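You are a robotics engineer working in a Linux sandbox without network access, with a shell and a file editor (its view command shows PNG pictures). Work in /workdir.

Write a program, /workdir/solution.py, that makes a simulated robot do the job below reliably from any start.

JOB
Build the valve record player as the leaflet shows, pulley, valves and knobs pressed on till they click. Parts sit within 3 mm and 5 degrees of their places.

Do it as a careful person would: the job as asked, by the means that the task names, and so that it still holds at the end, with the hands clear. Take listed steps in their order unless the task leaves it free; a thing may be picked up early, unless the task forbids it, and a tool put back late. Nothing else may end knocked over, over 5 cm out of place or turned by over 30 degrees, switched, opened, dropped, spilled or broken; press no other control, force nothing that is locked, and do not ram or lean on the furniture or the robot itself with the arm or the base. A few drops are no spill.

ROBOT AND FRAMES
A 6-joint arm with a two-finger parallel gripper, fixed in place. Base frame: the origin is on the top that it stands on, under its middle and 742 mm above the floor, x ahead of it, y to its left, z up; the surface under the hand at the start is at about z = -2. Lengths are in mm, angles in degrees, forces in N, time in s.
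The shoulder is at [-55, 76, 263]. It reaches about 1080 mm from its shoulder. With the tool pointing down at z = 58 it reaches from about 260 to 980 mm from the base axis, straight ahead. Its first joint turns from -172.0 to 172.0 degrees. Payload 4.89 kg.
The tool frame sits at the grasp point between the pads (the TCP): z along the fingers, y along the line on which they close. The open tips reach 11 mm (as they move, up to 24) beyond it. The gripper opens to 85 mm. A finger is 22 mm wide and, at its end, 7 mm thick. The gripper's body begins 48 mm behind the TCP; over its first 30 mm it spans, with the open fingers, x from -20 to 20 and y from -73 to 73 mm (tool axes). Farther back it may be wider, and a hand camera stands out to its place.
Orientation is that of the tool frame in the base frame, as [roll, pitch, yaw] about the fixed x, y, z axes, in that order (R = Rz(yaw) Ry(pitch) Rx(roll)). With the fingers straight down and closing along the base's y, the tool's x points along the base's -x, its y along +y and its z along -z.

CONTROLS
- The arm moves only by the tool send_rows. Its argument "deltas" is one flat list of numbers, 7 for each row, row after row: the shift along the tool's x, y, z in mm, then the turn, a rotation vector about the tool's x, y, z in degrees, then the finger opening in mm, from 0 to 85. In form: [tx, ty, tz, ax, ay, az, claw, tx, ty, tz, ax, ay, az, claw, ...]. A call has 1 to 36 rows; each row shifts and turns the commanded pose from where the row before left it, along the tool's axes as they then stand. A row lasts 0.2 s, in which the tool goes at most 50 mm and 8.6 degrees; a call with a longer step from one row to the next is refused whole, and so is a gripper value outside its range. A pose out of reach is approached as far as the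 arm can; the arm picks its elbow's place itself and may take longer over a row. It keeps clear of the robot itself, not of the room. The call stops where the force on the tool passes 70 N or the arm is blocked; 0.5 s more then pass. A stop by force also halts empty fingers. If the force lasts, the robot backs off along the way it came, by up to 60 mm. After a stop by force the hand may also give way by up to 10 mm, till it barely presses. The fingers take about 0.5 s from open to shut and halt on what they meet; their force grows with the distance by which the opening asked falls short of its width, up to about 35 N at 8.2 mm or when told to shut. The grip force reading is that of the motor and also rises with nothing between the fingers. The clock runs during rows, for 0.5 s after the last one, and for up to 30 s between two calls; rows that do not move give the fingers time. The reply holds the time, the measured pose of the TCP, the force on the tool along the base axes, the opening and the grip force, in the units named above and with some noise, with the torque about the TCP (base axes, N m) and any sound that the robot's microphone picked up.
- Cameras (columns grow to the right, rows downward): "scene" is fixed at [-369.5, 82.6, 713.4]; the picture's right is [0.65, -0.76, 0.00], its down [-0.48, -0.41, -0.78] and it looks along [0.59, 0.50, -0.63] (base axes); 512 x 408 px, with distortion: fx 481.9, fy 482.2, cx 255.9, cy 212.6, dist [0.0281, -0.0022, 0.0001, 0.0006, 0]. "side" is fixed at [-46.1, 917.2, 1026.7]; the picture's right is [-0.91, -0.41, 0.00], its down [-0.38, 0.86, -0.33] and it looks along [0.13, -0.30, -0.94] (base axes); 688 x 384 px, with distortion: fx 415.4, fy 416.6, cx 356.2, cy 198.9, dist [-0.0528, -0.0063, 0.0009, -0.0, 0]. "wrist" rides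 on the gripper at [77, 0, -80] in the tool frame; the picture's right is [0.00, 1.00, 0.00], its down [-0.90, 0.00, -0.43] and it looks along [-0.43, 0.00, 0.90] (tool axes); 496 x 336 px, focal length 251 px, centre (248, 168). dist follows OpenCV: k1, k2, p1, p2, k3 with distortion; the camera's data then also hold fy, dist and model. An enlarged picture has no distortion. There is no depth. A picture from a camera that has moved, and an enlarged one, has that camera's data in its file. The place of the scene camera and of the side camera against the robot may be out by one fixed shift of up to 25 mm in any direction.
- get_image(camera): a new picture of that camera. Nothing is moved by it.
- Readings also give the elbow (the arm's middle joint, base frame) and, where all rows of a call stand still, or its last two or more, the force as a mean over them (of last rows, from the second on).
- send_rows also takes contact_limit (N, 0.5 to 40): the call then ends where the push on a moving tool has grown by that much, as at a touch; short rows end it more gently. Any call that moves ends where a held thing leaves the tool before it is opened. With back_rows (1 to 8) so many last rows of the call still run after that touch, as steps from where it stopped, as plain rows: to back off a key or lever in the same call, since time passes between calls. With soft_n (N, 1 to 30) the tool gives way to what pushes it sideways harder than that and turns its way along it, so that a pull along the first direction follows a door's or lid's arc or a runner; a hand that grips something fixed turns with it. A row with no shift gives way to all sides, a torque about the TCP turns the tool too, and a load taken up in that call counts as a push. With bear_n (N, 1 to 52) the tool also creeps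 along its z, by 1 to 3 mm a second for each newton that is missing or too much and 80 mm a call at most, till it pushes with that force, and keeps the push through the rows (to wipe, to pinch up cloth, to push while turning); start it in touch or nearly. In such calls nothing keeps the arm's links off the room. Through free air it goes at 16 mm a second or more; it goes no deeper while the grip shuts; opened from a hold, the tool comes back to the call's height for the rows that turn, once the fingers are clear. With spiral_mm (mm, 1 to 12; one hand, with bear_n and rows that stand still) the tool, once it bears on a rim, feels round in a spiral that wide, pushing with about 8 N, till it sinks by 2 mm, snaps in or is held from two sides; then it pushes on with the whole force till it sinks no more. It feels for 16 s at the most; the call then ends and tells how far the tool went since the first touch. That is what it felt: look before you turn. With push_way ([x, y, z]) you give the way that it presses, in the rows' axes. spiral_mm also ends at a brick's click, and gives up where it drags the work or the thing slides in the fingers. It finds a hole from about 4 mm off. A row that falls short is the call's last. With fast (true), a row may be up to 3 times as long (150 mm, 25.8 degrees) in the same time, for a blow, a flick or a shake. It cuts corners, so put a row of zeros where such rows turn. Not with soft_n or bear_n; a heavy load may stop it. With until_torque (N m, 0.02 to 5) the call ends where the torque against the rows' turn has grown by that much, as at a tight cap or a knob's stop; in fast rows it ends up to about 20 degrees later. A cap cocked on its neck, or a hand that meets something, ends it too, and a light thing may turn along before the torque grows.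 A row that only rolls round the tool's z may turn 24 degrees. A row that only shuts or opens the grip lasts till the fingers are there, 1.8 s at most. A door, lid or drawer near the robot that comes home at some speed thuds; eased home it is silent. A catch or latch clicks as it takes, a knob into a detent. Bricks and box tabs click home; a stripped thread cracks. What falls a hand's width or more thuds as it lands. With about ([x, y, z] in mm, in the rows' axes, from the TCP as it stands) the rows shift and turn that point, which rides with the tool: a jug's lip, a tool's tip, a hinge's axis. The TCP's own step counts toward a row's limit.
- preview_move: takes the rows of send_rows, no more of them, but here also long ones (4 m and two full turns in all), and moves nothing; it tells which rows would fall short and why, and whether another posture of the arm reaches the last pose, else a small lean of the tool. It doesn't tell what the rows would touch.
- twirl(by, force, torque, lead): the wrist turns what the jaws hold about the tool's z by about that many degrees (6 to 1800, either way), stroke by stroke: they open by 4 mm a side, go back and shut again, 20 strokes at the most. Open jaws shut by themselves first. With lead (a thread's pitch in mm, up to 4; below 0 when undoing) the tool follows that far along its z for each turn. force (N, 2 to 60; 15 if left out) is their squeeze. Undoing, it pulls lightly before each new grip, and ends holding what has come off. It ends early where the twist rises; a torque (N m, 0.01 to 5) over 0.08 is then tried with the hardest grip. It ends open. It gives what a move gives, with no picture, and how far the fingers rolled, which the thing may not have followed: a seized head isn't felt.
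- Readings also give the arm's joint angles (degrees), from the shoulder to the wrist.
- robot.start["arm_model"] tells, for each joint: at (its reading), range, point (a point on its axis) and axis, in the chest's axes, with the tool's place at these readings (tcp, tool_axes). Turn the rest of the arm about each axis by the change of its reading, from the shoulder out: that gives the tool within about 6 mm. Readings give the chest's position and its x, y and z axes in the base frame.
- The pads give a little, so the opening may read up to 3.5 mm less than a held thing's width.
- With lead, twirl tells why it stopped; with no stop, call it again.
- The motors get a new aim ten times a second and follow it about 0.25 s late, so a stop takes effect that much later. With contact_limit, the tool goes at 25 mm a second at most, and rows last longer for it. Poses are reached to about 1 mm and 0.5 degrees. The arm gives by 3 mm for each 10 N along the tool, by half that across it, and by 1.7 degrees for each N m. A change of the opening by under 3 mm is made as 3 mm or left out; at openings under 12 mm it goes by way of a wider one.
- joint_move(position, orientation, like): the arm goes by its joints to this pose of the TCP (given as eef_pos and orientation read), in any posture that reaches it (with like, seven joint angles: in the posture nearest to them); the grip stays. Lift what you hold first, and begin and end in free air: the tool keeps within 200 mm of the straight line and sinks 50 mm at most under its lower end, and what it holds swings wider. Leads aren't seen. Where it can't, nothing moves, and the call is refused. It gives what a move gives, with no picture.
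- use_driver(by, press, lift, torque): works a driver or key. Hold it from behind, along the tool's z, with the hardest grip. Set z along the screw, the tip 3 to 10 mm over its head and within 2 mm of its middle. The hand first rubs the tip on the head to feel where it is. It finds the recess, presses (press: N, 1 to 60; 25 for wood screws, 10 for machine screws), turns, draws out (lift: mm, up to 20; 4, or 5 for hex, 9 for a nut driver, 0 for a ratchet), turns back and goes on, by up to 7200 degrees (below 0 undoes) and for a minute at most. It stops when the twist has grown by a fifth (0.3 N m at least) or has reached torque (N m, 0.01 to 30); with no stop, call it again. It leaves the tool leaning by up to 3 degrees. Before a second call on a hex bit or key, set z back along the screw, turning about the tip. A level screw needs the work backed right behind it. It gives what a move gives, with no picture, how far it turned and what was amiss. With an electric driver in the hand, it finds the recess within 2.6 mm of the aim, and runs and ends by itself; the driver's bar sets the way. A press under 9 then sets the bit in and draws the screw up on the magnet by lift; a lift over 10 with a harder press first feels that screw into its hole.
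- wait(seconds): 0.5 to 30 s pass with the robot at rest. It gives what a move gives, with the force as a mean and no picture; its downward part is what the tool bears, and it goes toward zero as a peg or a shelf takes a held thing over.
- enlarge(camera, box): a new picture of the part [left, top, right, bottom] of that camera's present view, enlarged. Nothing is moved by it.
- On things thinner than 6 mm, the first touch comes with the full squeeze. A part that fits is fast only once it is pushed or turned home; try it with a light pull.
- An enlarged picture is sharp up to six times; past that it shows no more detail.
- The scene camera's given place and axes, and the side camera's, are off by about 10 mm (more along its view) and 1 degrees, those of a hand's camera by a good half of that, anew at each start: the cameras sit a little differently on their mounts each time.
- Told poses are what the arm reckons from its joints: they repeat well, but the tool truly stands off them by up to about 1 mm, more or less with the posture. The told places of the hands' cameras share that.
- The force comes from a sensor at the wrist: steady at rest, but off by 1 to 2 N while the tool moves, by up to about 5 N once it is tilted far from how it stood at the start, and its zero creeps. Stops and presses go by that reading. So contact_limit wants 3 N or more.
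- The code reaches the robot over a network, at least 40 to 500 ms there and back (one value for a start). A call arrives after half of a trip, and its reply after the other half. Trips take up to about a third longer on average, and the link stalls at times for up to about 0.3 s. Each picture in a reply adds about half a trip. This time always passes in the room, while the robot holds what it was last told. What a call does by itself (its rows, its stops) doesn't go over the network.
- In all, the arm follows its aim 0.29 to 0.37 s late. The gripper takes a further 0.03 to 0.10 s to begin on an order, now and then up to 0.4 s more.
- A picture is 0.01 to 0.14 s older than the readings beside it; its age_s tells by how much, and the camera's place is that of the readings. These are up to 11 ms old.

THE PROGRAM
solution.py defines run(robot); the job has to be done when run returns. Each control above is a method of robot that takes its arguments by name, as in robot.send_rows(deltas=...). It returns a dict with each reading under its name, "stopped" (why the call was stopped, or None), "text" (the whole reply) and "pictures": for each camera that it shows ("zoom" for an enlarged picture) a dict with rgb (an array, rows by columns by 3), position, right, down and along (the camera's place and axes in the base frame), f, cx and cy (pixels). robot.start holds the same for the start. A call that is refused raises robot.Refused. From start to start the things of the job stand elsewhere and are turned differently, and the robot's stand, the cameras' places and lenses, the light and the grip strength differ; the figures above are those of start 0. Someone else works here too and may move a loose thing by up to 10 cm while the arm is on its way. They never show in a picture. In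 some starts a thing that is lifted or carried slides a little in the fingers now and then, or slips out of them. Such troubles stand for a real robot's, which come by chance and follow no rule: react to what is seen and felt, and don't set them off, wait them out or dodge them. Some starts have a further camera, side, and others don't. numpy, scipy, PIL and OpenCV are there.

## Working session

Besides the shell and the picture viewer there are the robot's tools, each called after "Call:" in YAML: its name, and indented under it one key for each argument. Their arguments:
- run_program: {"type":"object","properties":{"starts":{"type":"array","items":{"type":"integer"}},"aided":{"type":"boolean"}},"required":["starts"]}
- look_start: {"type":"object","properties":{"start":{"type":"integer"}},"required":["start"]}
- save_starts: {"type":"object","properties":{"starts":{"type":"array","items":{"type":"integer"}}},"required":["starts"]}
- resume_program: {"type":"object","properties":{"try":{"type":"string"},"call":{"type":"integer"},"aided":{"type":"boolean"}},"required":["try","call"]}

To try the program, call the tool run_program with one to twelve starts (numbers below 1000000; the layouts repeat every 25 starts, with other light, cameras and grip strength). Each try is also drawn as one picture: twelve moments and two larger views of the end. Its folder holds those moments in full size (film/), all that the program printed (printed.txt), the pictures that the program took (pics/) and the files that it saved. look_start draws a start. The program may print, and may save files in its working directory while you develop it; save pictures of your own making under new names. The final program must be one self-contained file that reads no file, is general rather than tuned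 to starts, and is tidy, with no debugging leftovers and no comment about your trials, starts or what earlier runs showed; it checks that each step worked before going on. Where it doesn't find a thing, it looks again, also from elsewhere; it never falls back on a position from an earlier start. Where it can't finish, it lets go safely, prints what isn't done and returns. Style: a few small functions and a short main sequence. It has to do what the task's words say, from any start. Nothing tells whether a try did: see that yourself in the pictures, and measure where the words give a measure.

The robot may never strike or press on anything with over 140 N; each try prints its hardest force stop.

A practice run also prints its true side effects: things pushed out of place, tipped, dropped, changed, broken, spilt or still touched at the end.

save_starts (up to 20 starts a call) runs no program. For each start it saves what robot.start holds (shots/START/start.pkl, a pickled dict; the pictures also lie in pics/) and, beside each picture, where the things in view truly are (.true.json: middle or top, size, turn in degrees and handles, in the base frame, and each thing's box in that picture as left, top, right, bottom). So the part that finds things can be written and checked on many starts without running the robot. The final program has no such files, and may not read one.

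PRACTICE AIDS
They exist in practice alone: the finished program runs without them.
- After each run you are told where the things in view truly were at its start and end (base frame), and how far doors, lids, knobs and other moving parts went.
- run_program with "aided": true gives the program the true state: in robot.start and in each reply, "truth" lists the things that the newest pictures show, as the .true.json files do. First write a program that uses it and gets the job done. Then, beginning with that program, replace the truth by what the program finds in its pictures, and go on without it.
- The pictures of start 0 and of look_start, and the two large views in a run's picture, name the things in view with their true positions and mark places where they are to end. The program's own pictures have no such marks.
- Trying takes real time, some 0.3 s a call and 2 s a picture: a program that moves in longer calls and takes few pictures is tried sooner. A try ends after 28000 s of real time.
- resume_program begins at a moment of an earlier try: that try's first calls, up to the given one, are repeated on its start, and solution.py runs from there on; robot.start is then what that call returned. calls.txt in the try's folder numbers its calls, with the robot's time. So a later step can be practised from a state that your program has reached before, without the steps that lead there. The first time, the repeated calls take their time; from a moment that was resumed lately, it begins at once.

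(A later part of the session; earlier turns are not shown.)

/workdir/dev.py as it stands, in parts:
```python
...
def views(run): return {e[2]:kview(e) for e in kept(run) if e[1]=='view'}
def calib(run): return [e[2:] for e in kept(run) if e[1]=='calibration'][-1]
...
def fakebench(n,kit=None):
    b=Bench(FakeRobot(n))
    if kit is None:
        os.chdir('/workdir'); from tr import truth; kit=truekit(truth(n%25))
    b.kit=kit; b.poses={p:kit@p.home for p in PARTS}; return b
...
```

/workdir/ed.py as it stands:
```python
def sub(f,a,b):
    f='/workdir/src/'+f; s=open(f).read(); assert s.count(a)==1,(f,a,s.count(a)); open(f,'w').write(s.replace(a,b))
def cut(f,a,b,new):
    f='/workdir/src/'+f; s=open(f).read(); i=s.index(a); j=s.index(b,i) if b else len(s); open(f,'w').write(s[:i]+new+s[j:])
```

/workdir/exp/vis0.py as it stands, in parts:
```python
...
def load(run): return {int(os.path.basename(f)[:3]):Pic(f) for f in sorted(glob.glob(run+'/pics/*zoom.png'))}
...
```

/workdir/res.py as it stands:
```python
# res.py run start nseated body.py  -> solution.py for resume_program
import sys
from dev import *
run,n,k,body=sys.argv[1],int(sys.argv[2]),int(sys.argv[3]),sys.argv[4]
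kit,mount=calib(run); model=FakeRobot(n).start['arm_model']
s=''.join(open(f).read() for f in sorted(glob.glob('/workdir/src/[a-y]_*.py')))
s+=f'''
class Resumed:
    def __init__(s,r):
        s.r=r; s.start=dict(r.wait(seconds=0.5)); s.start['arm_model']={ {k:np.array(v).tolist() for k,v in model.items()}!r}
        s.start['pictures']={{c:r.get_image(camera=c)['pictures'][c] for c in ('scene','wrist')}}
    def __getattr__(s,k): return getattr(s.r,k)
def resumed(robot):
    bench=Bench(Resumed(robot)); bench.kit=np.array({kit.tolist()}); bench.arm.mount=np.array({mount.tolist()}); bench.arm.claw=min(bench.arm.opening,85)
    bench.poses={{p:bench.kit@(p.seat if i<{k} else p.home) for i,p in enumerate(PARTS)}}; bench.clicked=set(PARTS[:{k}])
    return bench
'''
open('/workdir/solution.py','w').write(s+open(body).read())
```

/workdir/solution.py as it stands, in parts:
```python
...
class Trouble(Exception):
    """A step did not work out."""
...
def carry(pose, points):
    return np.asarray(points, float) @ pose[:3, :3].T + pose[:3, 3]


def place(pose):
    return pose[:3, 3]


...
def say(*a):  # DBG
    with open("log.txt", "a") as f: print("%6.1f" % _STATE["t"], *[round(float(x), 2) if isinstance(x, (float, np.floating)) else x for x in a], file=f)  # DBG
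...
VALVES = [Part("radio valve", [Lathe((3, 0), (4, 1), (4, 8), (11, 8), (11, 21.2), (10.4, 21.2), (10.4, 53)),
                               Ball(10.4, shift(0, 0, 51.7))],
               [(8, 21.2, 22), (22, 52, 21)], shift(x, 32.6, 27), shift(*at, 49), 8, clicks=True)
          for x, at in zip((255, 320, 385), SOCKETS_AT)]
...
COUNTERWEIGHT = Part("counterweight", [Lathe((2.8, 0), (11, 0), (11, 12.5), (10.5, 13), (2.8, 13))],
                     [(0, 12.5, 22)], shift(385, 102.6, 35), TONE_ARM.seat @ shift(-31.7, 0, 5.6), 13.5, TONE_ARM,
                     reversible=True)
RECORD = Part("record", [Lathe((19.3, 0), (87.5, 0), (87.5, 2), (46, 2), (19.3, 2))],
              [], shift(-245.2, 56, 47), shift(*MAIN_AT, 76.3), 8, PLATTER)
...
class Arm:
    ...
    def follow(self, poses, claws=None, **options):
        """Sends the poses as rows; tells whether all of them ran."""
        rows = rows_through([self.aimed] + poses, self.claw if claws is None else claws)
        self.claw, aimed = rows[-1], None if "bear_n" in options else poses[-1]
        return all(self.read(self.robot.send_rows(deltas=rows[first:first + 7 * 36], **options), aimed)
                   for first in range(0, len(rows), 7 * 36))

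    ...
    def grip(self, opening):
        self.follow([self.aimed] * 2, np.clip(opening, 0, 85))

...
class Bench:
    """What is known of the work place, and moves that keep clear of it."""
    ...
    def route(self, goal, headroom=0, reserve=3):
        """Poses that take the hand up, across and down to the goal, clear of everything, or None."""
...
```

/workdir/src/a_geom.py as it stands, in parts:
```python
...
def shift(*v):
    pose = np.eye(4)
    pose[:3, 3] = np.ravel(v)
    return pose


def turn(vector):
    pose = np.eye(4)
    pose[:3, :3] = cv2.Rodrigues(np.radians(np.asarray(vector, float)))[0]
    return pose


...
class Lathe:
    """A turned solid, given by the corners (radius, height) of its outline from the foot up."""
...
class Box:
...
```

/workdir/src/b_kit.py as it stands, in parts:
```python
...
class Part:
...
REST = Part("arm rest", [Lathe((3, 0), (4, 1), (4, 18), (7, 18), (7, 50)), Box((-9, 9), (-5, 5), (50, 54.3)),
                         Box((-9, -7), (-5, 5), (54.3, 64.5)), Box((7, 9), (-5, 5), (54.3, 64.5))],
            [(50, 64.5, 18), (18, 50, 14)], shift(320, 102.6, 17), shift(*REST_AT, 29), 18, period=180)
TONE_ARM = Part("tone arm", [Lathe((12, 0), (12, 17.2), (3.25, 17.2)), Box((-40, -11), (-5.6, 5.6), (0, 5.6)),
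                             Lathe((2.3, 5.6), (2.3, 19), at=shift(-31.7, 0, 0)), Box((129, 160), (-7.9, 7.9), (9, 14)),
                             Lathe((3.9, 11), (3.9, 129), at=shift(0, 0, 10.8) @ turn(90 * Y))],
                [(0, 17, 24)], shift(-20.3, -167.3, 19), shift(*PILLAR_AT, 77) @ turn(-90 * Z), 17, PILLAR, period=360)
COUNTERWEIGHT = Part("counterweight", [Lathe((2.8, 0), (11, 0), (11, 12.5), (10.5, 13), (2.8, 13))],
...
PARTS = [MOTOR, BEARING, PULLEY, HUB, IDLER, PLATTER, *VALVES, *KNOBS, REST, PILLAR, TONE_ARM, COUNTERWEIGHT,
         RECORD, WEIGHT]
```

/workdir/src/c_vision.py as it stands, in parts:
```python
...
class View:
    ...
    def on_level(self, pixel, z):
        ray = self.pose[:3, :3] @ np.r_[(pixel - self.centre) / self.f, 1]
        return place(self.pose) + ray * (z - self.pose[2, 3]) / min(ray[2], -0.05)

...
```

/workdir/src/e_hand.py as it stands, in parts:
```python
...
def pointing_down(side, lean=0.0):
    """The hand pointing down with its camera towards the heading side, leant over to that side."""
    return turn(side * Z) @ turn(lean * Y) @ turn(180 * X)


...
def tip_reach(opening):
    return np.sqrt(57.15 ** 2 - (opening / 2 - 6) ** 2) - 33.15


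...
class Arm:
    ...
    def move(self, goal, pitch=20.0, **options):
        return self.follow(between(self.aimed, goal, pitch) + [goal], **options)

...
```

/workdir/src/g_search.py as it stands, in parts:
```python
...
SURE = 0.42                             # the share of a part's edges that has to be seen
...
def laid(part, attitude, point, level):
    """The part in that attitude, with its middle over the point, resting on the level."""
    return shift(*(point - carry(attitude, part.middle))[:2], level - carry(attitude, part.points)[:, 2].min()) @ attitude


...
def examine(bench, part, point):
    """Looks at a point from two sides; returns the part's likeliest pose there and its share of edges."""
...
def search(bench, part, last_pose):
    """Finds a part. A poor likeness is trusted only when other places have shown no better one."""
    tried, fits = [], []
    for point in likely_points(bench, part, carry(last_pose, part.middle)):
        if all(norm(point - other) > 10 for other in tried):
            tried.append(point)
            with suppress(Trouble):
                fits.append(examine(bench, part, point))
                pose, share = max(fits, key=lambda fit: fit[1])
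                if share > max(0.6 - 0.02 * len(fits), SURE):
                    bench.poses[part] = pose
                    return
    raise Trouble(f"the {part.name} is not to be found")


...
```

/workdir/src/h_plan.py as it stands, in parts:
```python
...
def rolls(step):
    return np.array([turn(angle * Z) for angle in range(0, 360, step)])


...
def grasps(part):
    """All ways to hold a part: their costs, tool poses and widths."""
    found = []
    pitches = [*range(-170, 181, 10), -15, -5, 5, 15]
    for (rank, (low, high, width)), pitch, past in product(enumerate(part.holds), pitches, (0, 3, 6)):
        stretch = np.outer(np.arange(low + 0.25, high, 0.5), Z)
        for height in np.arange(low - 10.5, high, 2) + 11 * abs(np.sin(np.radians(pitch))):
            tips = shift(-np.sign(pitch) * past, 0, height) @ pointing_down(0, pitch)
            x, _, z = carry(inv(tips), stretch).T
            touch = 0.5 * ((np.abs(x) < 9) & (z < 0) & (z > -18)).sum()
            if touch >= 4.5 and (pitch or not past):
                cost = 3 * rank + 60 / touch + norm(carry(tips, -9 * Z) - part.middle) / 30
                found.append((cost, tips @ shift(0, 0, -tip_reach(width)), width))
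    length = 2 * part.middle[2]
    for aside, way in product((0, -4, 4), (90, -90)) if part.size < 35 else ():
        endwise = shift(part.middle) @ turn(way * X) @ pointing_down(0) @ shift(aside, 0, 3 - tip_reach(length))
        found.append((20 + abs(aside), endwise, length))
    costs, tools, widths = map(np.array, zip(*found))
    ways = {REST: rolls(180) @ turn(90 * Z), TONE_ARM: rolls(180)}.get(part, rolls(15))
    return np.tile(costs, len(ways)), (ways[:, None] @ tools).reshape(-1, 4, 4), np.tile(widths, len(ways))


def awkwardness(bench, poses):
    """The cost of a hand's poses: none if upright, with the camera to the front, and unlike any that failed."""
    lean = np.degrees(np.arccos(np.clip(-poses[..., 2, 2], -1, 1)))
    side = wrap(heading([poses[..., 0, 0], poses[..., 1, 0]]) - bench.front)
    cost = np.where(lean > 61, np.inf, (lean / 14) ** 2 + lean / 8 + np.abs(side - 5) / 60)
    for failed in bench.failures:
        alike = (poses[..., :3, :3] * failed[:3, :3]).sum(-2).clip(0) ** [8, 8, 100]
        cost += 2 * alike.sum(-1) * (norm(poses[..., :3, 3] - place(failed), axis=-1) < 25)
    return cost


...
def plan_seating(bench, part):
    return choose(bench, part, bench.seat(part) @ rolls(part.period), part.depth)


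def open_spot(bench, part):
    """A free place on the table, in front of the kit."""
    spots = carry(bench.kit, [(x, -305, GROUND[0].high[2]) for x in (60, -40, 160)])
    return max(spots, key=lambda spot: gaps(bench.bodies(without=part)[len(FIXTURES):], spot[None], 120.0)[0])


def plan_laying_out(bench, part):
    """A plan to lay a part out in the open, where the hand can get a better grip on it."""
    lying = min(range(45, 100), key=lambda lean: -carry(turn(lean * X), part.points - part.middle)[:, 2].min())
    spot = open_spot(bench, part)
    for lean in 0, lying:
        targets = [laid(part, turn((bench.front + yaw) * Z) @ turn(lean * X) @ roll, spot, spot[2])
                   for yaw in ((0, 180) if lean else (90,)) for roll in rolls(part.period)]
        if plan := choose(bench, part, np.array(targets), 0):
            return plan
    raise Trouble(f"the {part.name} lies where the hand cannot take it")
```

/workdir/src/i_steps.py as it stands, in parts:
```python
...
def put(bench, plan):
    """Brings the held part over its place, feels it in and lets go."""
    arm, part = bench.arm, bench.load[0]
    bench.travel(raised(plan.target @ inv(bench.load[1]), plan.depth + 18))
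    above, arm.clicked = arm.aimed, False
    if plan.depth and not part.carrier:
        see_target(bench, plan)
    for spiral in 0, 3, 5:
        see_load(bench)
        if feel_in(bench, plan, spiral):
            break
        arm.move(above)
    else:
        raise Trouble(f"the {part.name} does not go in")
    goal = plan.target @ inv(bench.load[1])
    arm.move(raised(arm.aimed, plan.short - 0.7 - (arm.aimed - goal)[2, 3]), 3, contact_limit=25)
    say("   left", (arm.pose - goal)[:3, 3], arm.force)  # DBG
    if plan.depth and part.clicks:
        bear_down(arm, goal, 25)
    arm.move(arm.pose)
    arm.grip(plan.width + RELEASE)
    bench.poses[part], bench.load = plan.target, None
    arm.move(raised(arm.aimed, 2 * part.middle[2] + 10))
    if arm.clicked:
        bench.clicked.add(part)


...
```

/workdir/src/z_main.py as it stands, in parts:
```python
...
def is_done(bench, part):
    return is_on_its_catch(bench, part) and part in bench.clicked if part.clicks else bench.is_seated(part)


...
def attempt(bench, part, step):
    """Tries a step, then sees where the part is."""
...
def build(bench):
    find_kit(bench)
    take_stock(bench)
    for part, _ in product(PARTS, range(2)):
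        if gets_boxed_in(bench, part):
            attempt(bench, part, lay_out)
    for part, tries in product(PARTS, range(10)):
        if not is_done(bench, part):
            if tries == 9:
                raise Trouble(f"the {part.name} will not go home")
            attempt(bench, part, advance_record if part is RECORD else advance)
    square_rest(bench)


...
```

```bash
cd /workdir && python - <<'E'
from ed import *
cut('b_kit.py','TONE_ARM = Part(','                [(0, 17, 24)]','''TUBE = Lathe((3.5, 11), (3.5, 136), at=shift(0, 0, 10.4) @ turn(90 * Y))
TONE_ARM = Part("tone arm", [Lathe((4.4, 0), (12, 0), (12, 18), (3, 18)), TUBE, Box((-40, -11), (-5.6, 5.6), (0, 6.5)),
                             Lathe((2.3, 6.5), (2.3, 19), at=shift(-31.7, 0, 0)),
                             Box((128, 160), (-8.6, 8.6), (10.2, 14)), Box((142, 158), (-6, 6), (2, 10.2))],
''')
cut('h_plan.py','    costs, tools, widths = map(np.array, zip(*found))','def awkwardness','''    ways = {REST: rolls(180) @ turn(90 * Z), TONE_ARM: rolls(180)}.get(part, rolls(15))
    found = [(cost, way @ tool, width) for way in ways for cost, tool, width in found]
    for along, roll, side in product((28, 50, 72), rolls(4), (0, 180)) if part is TONE_ARM else ():
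        across = TUBE.at @ shift(0, 0, along) @ roll @ turn(-90 * Y) @ pointing_down(side)
        found.append((12 + along / 15, across @ shift(0, 0, 3 - tip_reach(7)), 7))
    return tuple(map(np.array, zip(*found)))


''')
cut('h_plan.py','    spot = open_spot(bench, part)\n    for lean in 0, lying:','        if plan :=','''    spot, ways = open_spot(bench, part), [(0, (90,), 0), (lying, (0, 180), 0)]
    if part is TONE_ARM:  # let go at such a lean, it rolls on towards upright
        ways = [(lean, (90, -90), 5 * bool(lean)) for lean in (0, 28, -28, 116, -116)]
    for lean, yaws, drop in ways:
        targets = [laid(part, turn((bench.front + yaw) * Z) @ turn(lean * X) @ roll, spot, spot[2] + drop)
                   for yaw, roll in product(yaws, rolls(part.period))]
''')
sub('i_steps.py','''    bench.poses[part], bench.load = plan.target, None
''','''    bench.poses[part], bench.load = plan.target, None
    if not plan.depth:
        arm.move(arm.aimed @ shift(0, 0, -12), 3)
''')
E
cat > t.py <<'E'
from dev import *
V=views('032_start28'); kit,mount=calib('032_start28')
b=fakebench(28,kit)
for p in PARTS[:13]: b.poses[p]=kit@p.seat
del b.poses[TONE_ARM]
def true_off(*a): return ''
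for a in (88,90,93,97,100,111):
    it=iter([V[a],V[a+1]]); b.look=lambda *a,**k: next(it)
    pose,sh=examine(b,TONE_ARM,V[a].on_level(np.array([248,168]),20))
b.poses[TONE_ARM]=pose
t=time.time(); print(plan_seating(b,TONE_ARM)); p=plan_laying_out(b,TONE_ARM); print(time.time()-t)
spot=open_spot(b,TONE_ARM)
for lean in (90,-90,0):
  for yaw in (90,-90):
    b.poses[TONE_ARM]=laid(TONE_ARM,turn((b.front+yaw)*Z)@turn(lean*X),spot,spot[2]); print(lean,yaw)
    t=time.time(); plan_seating(b,TONE_ARM) or plan_laying_out(b,TONE_ARM); print(time.time()-t)
E
time python t.py
```

```text
examined [  54.13 -137.29   19.59] 176.1688871099718 4.880608601049758 0.5690187 true None
examined [  52.6  -136.91   15.66] 176.66957591875482 0.4264581990013454 0.8391409 true None
examined [  52.43 -137.11   16.5 ] 0.00028600646328932184 -0.4735872215710586 0.6850312 true None
examined [  52.35 -136.69   15.4 ] 178.02456945487228 0.04725232824080905 0.8540209 true None
examined [  53.02 -137.33   18.9 ] 178.39018291285768 1.8584215413507508 0.56825674 true None
examined [  52.36 -136.74   15.46] 179.3122595889723 -0.1906105912914171 0.8599779 true None
None
plan tone arm cost 38.8 w 7 tip [28.   -0.62 13.33] short 0 (12, 86) (52, 90) depth 0 tilt 116
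0.4041750431060791
90 90
plan tone arm cost 34.2 w 7 tip [28.   -2.7   9.08] short 0 (26, 90) (36, 90) depth 0 tilt 28
0.2772367000579834
90 -90
plan tone arm cost 34.2 w 7 tip [28.   -2.7   9.08] short 0 (26, 90) (36, 90) depth 0 tilt 28
0.3566627502441406
-90 90
plan tone arm cost 34.2 w 7 tip [28.    2.7   9.08] short 0 (26, 90) (36, 90) depth 0 tilt 28
0.40581440925598145
-90 -90
plan tone arm cost 34.2 w 7 tip [28.    2.7   9.08] short 0 (26, 90) (36, 90) depth 0 tilt 28
0.309833288192749
0 90
plan tone arm cost 7.1 w 24 tip [0.  0.  1.5] short 0 (0, 90) (0, 0) depth 17 tilt 0
0.14728069305419922
0 -90
plan tone arm cost 9.9 w 24 tip [0.  0.  1.5] short 0 (0, 90) (0, 180) depth 17 tilt 0
0.552964448928833
real	4m58.321s
user	4m55.128s
sys	0m15.349s
```

```bash
cd /workdir && python - <<'E'
from ed import *
sub('g_search.py','''                fits.append(examine(bench, part, point))
''','''                fits.append(examine(bench, part, point))
                middle = carry(fits[-1][0], part.middle)
                if fits[-1][1] > SURE and norm((middle - point)[:2]) > 15:
                    fits.append(examine(bench, part, middle))
''')
E
cat > exp/b4_body.py <<'E'

def run(robot):
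    bench=resumed(robot); arm=bench.arm
    del bench.poses[TONE_ARM]
    bench.poses[TONE_ARM]=examine(bench,TONE_ARM,carry(bench.kit,(52,-137,15)))[0]
    for tries in range(6):
        if not is_done(bench, TONE_ARM): attempt(bench, TONE_ARM, advance)
    attempt(bench, COUNTERWEIGHT, advance)
E
cat src/z_main.py exp/b4_body.py > exp/b4.py && python res.py 032_start28 28 13 exp/b4.py && python -m py_compile solution.py
```

```text
(no output)
```

Call:
resume_program:
  try: "032_start28"
  call: 668
  aided: true

```text
start 28: the program ran to its end; ended at 1204 s after 156 calls; force stops 0; side effects: none; picture: runs/033_start28/film.png
truly, at the start (base frame, mm): main bearing middle [55.0, 456.0, 28.0], turned -93.0 degrees; spindle hub middle [-26.0, 462.0, 34.0], turned 31.0 degrees; drive motor middle [51.0, 391.0, 60.0], turned -93.0 degrees; vinyl single middle [313.0, 944.0, 48.0], turned -93.0 degrees; idler wheel middle [125.0, 453.0, 41.0], turned -93.0 degrees; arm pillar middle [334.0, 442.0, 49.0], turned -93.0 degrees; platter middle [126.0, 953.0, 34.0], turned -93.0 degrees; record weight middle [188.0, 319.0, 45.0], turned -93.0 degrees; tone arm middle [75.0, 671.0, 29.0], turned -3.0 degrees; arm rest middle [331.0, 377.0, 50.0], turned -93.0 degrees; counterweight middle [328.0, 312.0, 42.0], turned -93.0 degrees; motor pulley middle [48.0, 326.0, 41.0], turned -93.0 degrees; radio valve middle [264.0, 446.0, 58.0], turned -93.0 degrees; radio valve middle [261.0, 381.0, 58.0], turned -93.0 degrees; radio valve middle [258.0, 316.0, 58.0], turned -93.0 degrees; control knob middle [194.0, 449.0, 43.0], turned -93.0 degrees
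truly, at the end (base frame, mm): main bearing middle [246.0, 702.0, 40.0], turned -93.0 degrees; spindle hub middle [246.0, 702.0, 65.0], turned 32.0 degrees; drive motor middle [336.0, 786.0, 48.0], turned -63.0 degrees; vinyl single middle [313.0, 944.0, 48.0], turned -93.0 degrees; idler wheel middle [326.0, 763.0, 67.0], turned -48.0 degrees; arm pillar middle [307.0, 577.0, 61.0], turned -138.0 degrees; platter middle [247.0, 702.0, 74.0], turned 177.0 degrees; record weight middle [188.0, 320.0, 45.0], turned -93.0 degrees; tone arm middle [246.0, 579.0, 87.0], turned -92.0 degrees; arm rest middle [212.0, 581.0, 61.0], turned -93.0 degrees; counterweight middle [338.0, 576.0, 90.0], turned -93.0 degrees; motor pulley middle [336.0, 786.0, 67.0], turned -62.0 degrees; radio valve middle [336.0, 524.0, 80.0], turned -93.0 degrees; radio valve middle [294.0, 525.0, 80.0], turned -93.0 degrees; radio valve middle [252.0, 527.0, 80.0], turned -103.0 degrees; control knob middle [208.0, 529.0, 58.0], turned -93.0 degrees
Setback with the tone arm: the hand was stopped, or lost what it held.
Setback with the tone arm: the hand was stopped, or lost what it held.
Setback with the tone arm: the hand was stopped, or lost what it held.
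```

```bash
cd /workdir; cut -c1-170 runs/033_start28/log.txt | sed -n 1,130p
```

```text
 790.5     . [206.7 644.9 173.7] [ 0.69 -0.53  0.68] 21.6 0.0 
 793.7     . [131.4 656.3 227.7] [ 0.47 -0.02  0.08] 21.6 0.1 
 798.0     . [ 96.5 620.9 226.1] [0.21 0.07 0.42] 21.6 0.1 
 798.0 examined [  52.17 -136.77   15.8 ] 178.42 -1.29 0.85 true (0.7 0.1 -1.9) tilt 179
 798.0   view 1 examine tone arm 0.85 real 1152
 798.0   view 2 examine tone arm 0.85 real 1152
 798.0 STEP tone arm
 798.0 plan tone arm cost 38.5 w 7 tip [28.   -0.62 13.33] short 0 (11, 86) (52, 90) depth 0 tilt 116
 829.4     . [ 96.5 620.9 226.1] [-0.08 -0.02  0.42] 21.6 0.1 
 832.1     . [106.2 688.9  73.7] [-0.2  0.5  0.5] 21.6 0.0 
 832.1   view 3 tone arm 0.83 real 1174
 832.1    off [  -6.84 -132.13   25.79] [ 0.71 -0.19 -0.  ] true (-0.0 0.4 -1.9) tilt 179
 833.4     . [106.  687.9  59. ] [0.1 0.1 1.7] 21.6 0.1 
 835.2     . [106.1 688.   37.1] [ 0.3 -0.1  1. ] 21.6 0.0 
 836.1     . [106.1 688.   37.2] [ 0.2 -0.3  0.9] 21.6 0.0 
 836.1       aim [-0.21  0.07 -0.3 ]
 837.3     . [106.1 688.   37.2] [ 0.27 -0.25  1.04] 8.1 38.2 
 841.9     . [-44.5 689.2  49.5] [-1.  -0.7 -0.2] 0.0 30.5 stopped in row 20: the held thing left the tool; the commanded pose is now the measured one
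 841.9 TROUBLE the hand was stopped, or lost what it held
 843.1     . [-44.4 689.1  49.6] [-0.98 -0.53 -0.14] 8.1 0.0 
 844.6     . [-44.3 689.2  89.6] [-0.4 -0.7 -1.3] 8.1 0.1 
 844.6 SEARCH tone arm
 849.9     . [-36.6 657.8 225.4] [-0.24 -0.09  0.33] 8.1 0.1 
 854.2     . [-72.  621.5 223.4] [-0.05 -0.01  0.55] 8.1 0.1 
 854.2 examined [  60.   -308.98    8.98] 89.17 -0.3 0.72 true (-0.2 0.5 -1.1) tilt 90
 854.2   view 4 examine tone arm 0.72 real 1250
 854.2   view 5 examine tone arm 0.72 real 1250
 854.2 STEP tone arm
 854.2 plan tone arm cost 34.1 w 7 tip [28.   -2.7   9.08] short 0 (25, 91) (36, -90) depth 0 tilt 28
 885.8     . [-72.  621.5 223.3] [-0.13  0.04  0.55] 20.7 0.1 
 889.2     . [-75.3 689.4  68.5] [0.1 0.2 1.1] 20.7 0.2 
 889.2   view 6 tone arm 0.88 real 1271
 889.2    off [   0.44 -300.88   10.28] [ 0.6  -0.24 -0.  ] true (-0.9 0.5 -1.1) tilt 90
 890.4     . [-75.5 688.9  53.6] [0.1 1.  1.9] 20.7 0.0 
 892.2     . [-75.1 689.   29.3] [0.3 0.5 1.3] 20.7 0.1 
 893.1     . [-75.1 688.9  29.4] [0.2 0.9 1.4] 20.7 0.1 
 893.1       aim [-0.35  0.06  0.45]
 894.4     . [-75.1 688.9  29.4] [0.18 0.78 1.32] 8.1 37.8 
 896.8     . [-75.5 685.6 131.4] [0.2 0.3 0.9] 0.0 30.8 stopped in row 9: the held thing left the tool; the commanded pose is now the measured one heard: thud
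 896.8 TROUBLE the hand was stopped, or lost what it held
 898.1     . [-75.5 685.6 131.4] [0.22 0.45 1.14] 8.1 0.0 
 899.5     . [-75.4 685.7 171.8] [0.  0.4 0.9] 8.1 0.1 
 899.5 SEARCH tone arm
 904.5     . [-36.2 653.8 225.8] [-0.03 -0.56 -0.15] 8.1 0.0 
 908.8     . [-71.3 618.3 223.6] [ 0.23 -0.31  0.84] 8.1 0.0 
 908.8 examined [  52.64 -273.14   18.86] 178.46 13.64 0.22 true (-4.2 10.1 -11.0) tilt 90
 908.8   view 7 examine tone arm 0.22 real 1344
 908.8   view 8 examine tone arm 0.22 real 1344
 943.1     . [-32.2 653.3 299.9] [-0.12 -0.15  0.35] 8.1 0.1 
 943.1   view 9 overview tone arm 0 real 1377
 943.1 leads [(0.31, array([ 102., -262.,   18.])), (0.25, array([  15., -261.,   18.]))]
 957.4     . [  4.  612.7 231. ] [ 0.83 -0.23  0.25] 8.1 0.0 
 961.7     . [-30.9 578.1 229.1] [0.26 0.03 0.35] 8.1 0.1 
 961.7 examined [  69.88 -262.51   14.36] 0.0 6.86 0.42 true (-21.5 -0.5 -6.5) tilt 90
 961.7   view 10 examine tone arm 0.42 real 1447
 961.7   view 11 examine tone arm 0.42 real 1447
 995.9     . [  5.2 644.9 226.9] [-0.51 -0.47  0.55] 8.1 0.0 
1000.2     . [-29.6 608.9 226. ] [-0.01  0.07  0.6 ] 8.1 0.1 
1000.2 examined [  48.18 -262.22    8.84] 90.41 1.7 0.74 true (0.2 -0.8 -1.0) tilt 90
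1000.2   view 12 examine tone arm 0.74 real 1526
1000.2   view 13 examine tone arm 0.74 real 1526
1000.2 STEP tone arm
1000.2 plan tone arm cost 34.9 w 7 tip [28.    2.78  9.28] short 0 (22, 89) (40, 90) depth 0 tilt 28
1031.8     . [-29.6 608.9 226. ] [-0.08  0.1   0.61] 20.7 0.0 
1035.1     . [ -7.8 698.1  69.2] [-0.3  0.   0. ] 20.7 0.1 
1035.1   view 14 tone arm 0.63 real 1546
1035.1    off [ -12.37 -270.73   10.12] [-0.42 -0.04 -0.  ] true (0.6 -0.6 -1.0) tilt 90
1036.3     . [ -8.4 698.8  53.4] [ 0.7 -1.  -0.1] 20.7 0.1 
1038.2     . [ -8.1 698.2  30.5] [-0.1 -0.4  0.7] 20.7 0.0 
1039.0     . [ -8.1 698.2  30.5] [-0.1 -0.6  0.9] 20.7 0.0 
1039.0       aim [-0.15  0.25 -0.52]
1040.3     . [ -8.  698.4  29.7] [ 0.42 -0.47  0.76] 8.1 37.4 
1045.2     . [-73.4 690.3  53.6] [0.6 1.  1.4] 8.1 38.2 
1045.2    in hand [-0.16 -1.29 -0.  ] [ 0.   -0.04 -0.15] 0.5 true (0.7 0.8 1.2) tilt 28
1045.2    SLID [ 0.11 -1.18 -0.79] [-0.01 -6.06 -0.17] 0.68
1045.2   view 15 held tone arm 0.68 real 1559
1049.0     . [-76.2 693.1  37.6] [0.7 1.1 1.6] 8.1 37.9 
1049.0       aim [ 0.2  -0.01  0.41]
1049.0    entered -1.59 [0.7 1.1 1.6] spiral 0
1050.1     . [-75.8 693.   35.7] [1.  0.7 0.7] 8.1 37.8 
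1050.1    left [ 0.2  -0.09 -0.31] [1.  0.7 0.7]
1051.1     . [-75.8 693.   35.7] [1.1 0.6 0.6] 8.1 37.2 
1052.4     . [-75.8 693.   35.7] [1.07 0.56 0.78] 13.6 0.0 
1054.0     . [-83.  694.7  45. ] [1.1 1.  0.5] 13.6 0.1 
1055.3     . [-83.2 694.5  73.6] [0.9 0.5 1.1] 13.6 0.1 
1055.3   view 16 tone arm 0.43 real 1568
1055.3    off [   2.81 -315.29    8.63] [ 2.81 -5.83 -0.  ] true (-2.1 4.2 -11.2) tilt 0
1055.3 SEARCH tone arm
1061.0     . [-42.7 654.1 230.4] [-0.18 -0.18  0.  ] 13.6 0.1 
1065.2     . [-77.5 618.9 227.9] [-0.02  0.29  0.94] 13.6 0.0 
1065.2 examined [  60.87 -306.33    7.5 ] 0.0 -0.8 0.89 true (-0.2 -0.1 -1.6) tilt 0
1065.2   view 17 examine tone arm 0.89 real 1632
1065.2   view 18 examine tone arm 0.89 real 1632
1065.2 STEP tone arm
1065.2 plan tone arm cost 7.0 w 24 tip [0.  0.  1.5] short 0 (0, 88) (0, 0) depth 17 tilt 0
1096.9     . [-77.5 618.9 227.9] [-0.15  0.6   1.01] 38.4 0.0 
1099.9     . [-58.6 716.7  64.8] [-0.1 -0.2  1.2] 38.4 0.1 
1099.9   view 19 tone arm 0.87 real 1653
1099.9    off [   0.99 -304.33   -2.  ] [ 0.09  0.05 -0.  ] true (-0.3 0.3 -1.6) tilt 0
1101.0     . [-58.5 716.8  49.5] [0.2 0.3 1.3] 38.4 0.0 
1103.0     . [-59.1 716.4  23.9] [-0.3 -0.2  1.3] 38.4 0.1 
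1103.9     . [-59.1 716.4  24. ] [-0.6 -0.2  1.5] 38.4 0.0 
1103.9       aim [0.3  0.07 0.32]
1105.2     . [-59.1 716.4  24. ] [-0.55 -0.24  1.51] 23.9 31.6 
1107.4     . [-47.6 712.6 126.3] [-0.1 -0.2  1. ] 14.5 0.1 stopped in row 8: the held thing left the tool; the commanded pose is now the measured one
1107.4 TROUBLE the hand was stopped, or lost what it held
1108.6     . [-47.3 712.6 126.5] [ 0.16 -0.08  0.63] 21.6 0.0 
1110.1     . [-47.5 712.2 166.2] [0.2 0.4 0.3] 21.6 0.0 
1110.1 SEARCH tone arm
1114.1     . [-28.9 652.8 219.8] [-0.04  0.1  -0.01] 21.6 0.2 
1118.3     . [-64.6 617.1 218.3] [-0.14  0.48  0.28] 21.6 0.0 
1118.3 examined [  59.5  -306.15    7.5 ] 0.0 -0.87 0.88 true (0.2 -0.4 -1.6) tilt 0
1118.3   view 20 examine tone arm 0.88 real 1722
1118.3   view 21 examine tone arm 0.88 real 1722
1118.3 STEP tone arm
1118.3 plan tone arm cost 7.0 w 24 tip [0.  0.  1.5] short 0 (0, 88) (0, 0) depth 17 tilt 0
1149.9     . [-64.5 617.1 218.3] [-0.01  0.65 -0.01] 38.4 0.0 
1152.9     . [-58.3 717.9  64.5] [-0.1  0.2  1. ] 38.4 0.0 
1152.9   view 22 tone arm 0.87 real 1746
1152.9    off [  -0.21 -304.48   -2.  ] [ 0.27 -0.17 -0.  ] true (-0.1 0.2 -1.6) tilt 0
1154.0     . [-59.  717.7  49.8] [-0.1  0.   1. ] 38.4 0.0 
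1156.0     . [-59.2 717.6  24.2] [-0.6  0.1  1.4] 38.4 0.0 
1156.9     . [-59.2 717.6  24.3] [-0.7  0.2  1.2] 38.4 0.1 
1156.9       aim [0.32 0.07 0.02]
1158.1     . [-59.2 717.6  24.4] [-0.58  0.17  1.31] 23.9 31.6 
1163.7     . [306.  577.5 138.6] [-0.71  0.02  0.1 ] 23.9 31.0 
1163.7    in hand [-0.16  0.22 -0.  ] [-0.   -0.   -0.16] 0.66 true (0.2 -0.3 0.4) tilt 0
1163.7   view 23 held tone arm 0.66 real 1759
1166.6     . [305.7 577.1 122.8] [-0.1  0.3  0.6] 23.9 31.2 
1166.6       aim [ 0.15 -0.18 -0.  ]
```

```bash
cd /workdir && for f in runs/0[123]*/log.txt; do awk -v f=$f '/STEP/{s=$3" "$4} /left the tool/{match($0,/row [0-9]+/); print f, s, substr($0,RSTART,RLENGTH), $1-p, ($0 ~ /thud/)} {p=$1}' $f; done; for f in runs/0[23]*/log.txt; do grep -H "has been moved" $f | cut -c1-90; done | wc -l
```

```text
runs/021_start13/log.txt tone arm row 4 1.6 0
runs/021_start13/log.txt record  row 15 3.7 0
runs/021_start17/log.txt main bearing row 8 2.2 0
runs/024_start13/log.txt record  row 6 1.9 0
runs/025_start1/log.txt radio valve row 3 1.2 0
runs/025_start15/log.txt record  row 6 2.8 0
runs/027_start35/log.txt tone arm row 6 1.8 0
runs/027_start36/log.txt tone arm row 6 1.5 0
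runs/027_start39/log.txt platter  row 10 2.7 0
runs/027_start41/log.txt platter  row 11 3.1 0
runs/027_start44/log.txt record  row 6 2.5 0
runs/027_start44/log.txt record weight row 13 3.5 1
runs/027_start45/log.txt tone arm row 5 1.9 0
runs/032_start25/log.txt arm pillar row 5 1.4 0
runs/032_start28/log.txt tone arm row 13 3.3 0
runs/032_start33/log.txt control knob row 7 2 0
runs/032_start46/log.txt record weight row 5 2.2 0
runs/033_start28/log.txt tone arm row 20 4.6 0
runs/033_start28/log.txt tone arm row 9 2.4 1
runs/033_start28/log.txt tone arm row 8 2.2 0
31
```

```bash
cd /workdir && python - <<'E'
from ed import *
sub('z_main.py','product(PARTS, range(10))','product(PARTS, range(13))')
sub('z_main.py','tries == 9','tries == 12')
E
cat > exp/drops.py <<'E'


_travel, _seen = Bench.travel, set()
def _dropping(self, goal):
    if self.load and self.load[0] not in _seen:
        part = self.load[0]; _seen.add(part)
        rng = np.random.default_rng([int(abs(self.kit[0, 3]) * 1e3), PARTS.index(part)])
        path = self.route(goal)
        if path and rng.random() < (0.12 if part in VALVES else 0.24):
            k = int(rng.integers(min(7, len(path) - 3), len(path) - 2)); claw = self.arm.claw
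            self.arm.follow(path[:k + 1], [claw] * (k - 1) + [self.arm.opening + (25 if part is RECORD else 4)] * 2)
            self.arm.grip(claw)
            say("TROUBLE injected", part.name, k, len(path), carry(inv(self.kit), place(self.arm.pose)))
            raise Trouble("test drop")
    _travel(self, goal)
Bench.travel = _dropping
E
cat src/*.py exp/drops.py > solution.py && python -m py_compile solution.py
```

```text
(no output)
```

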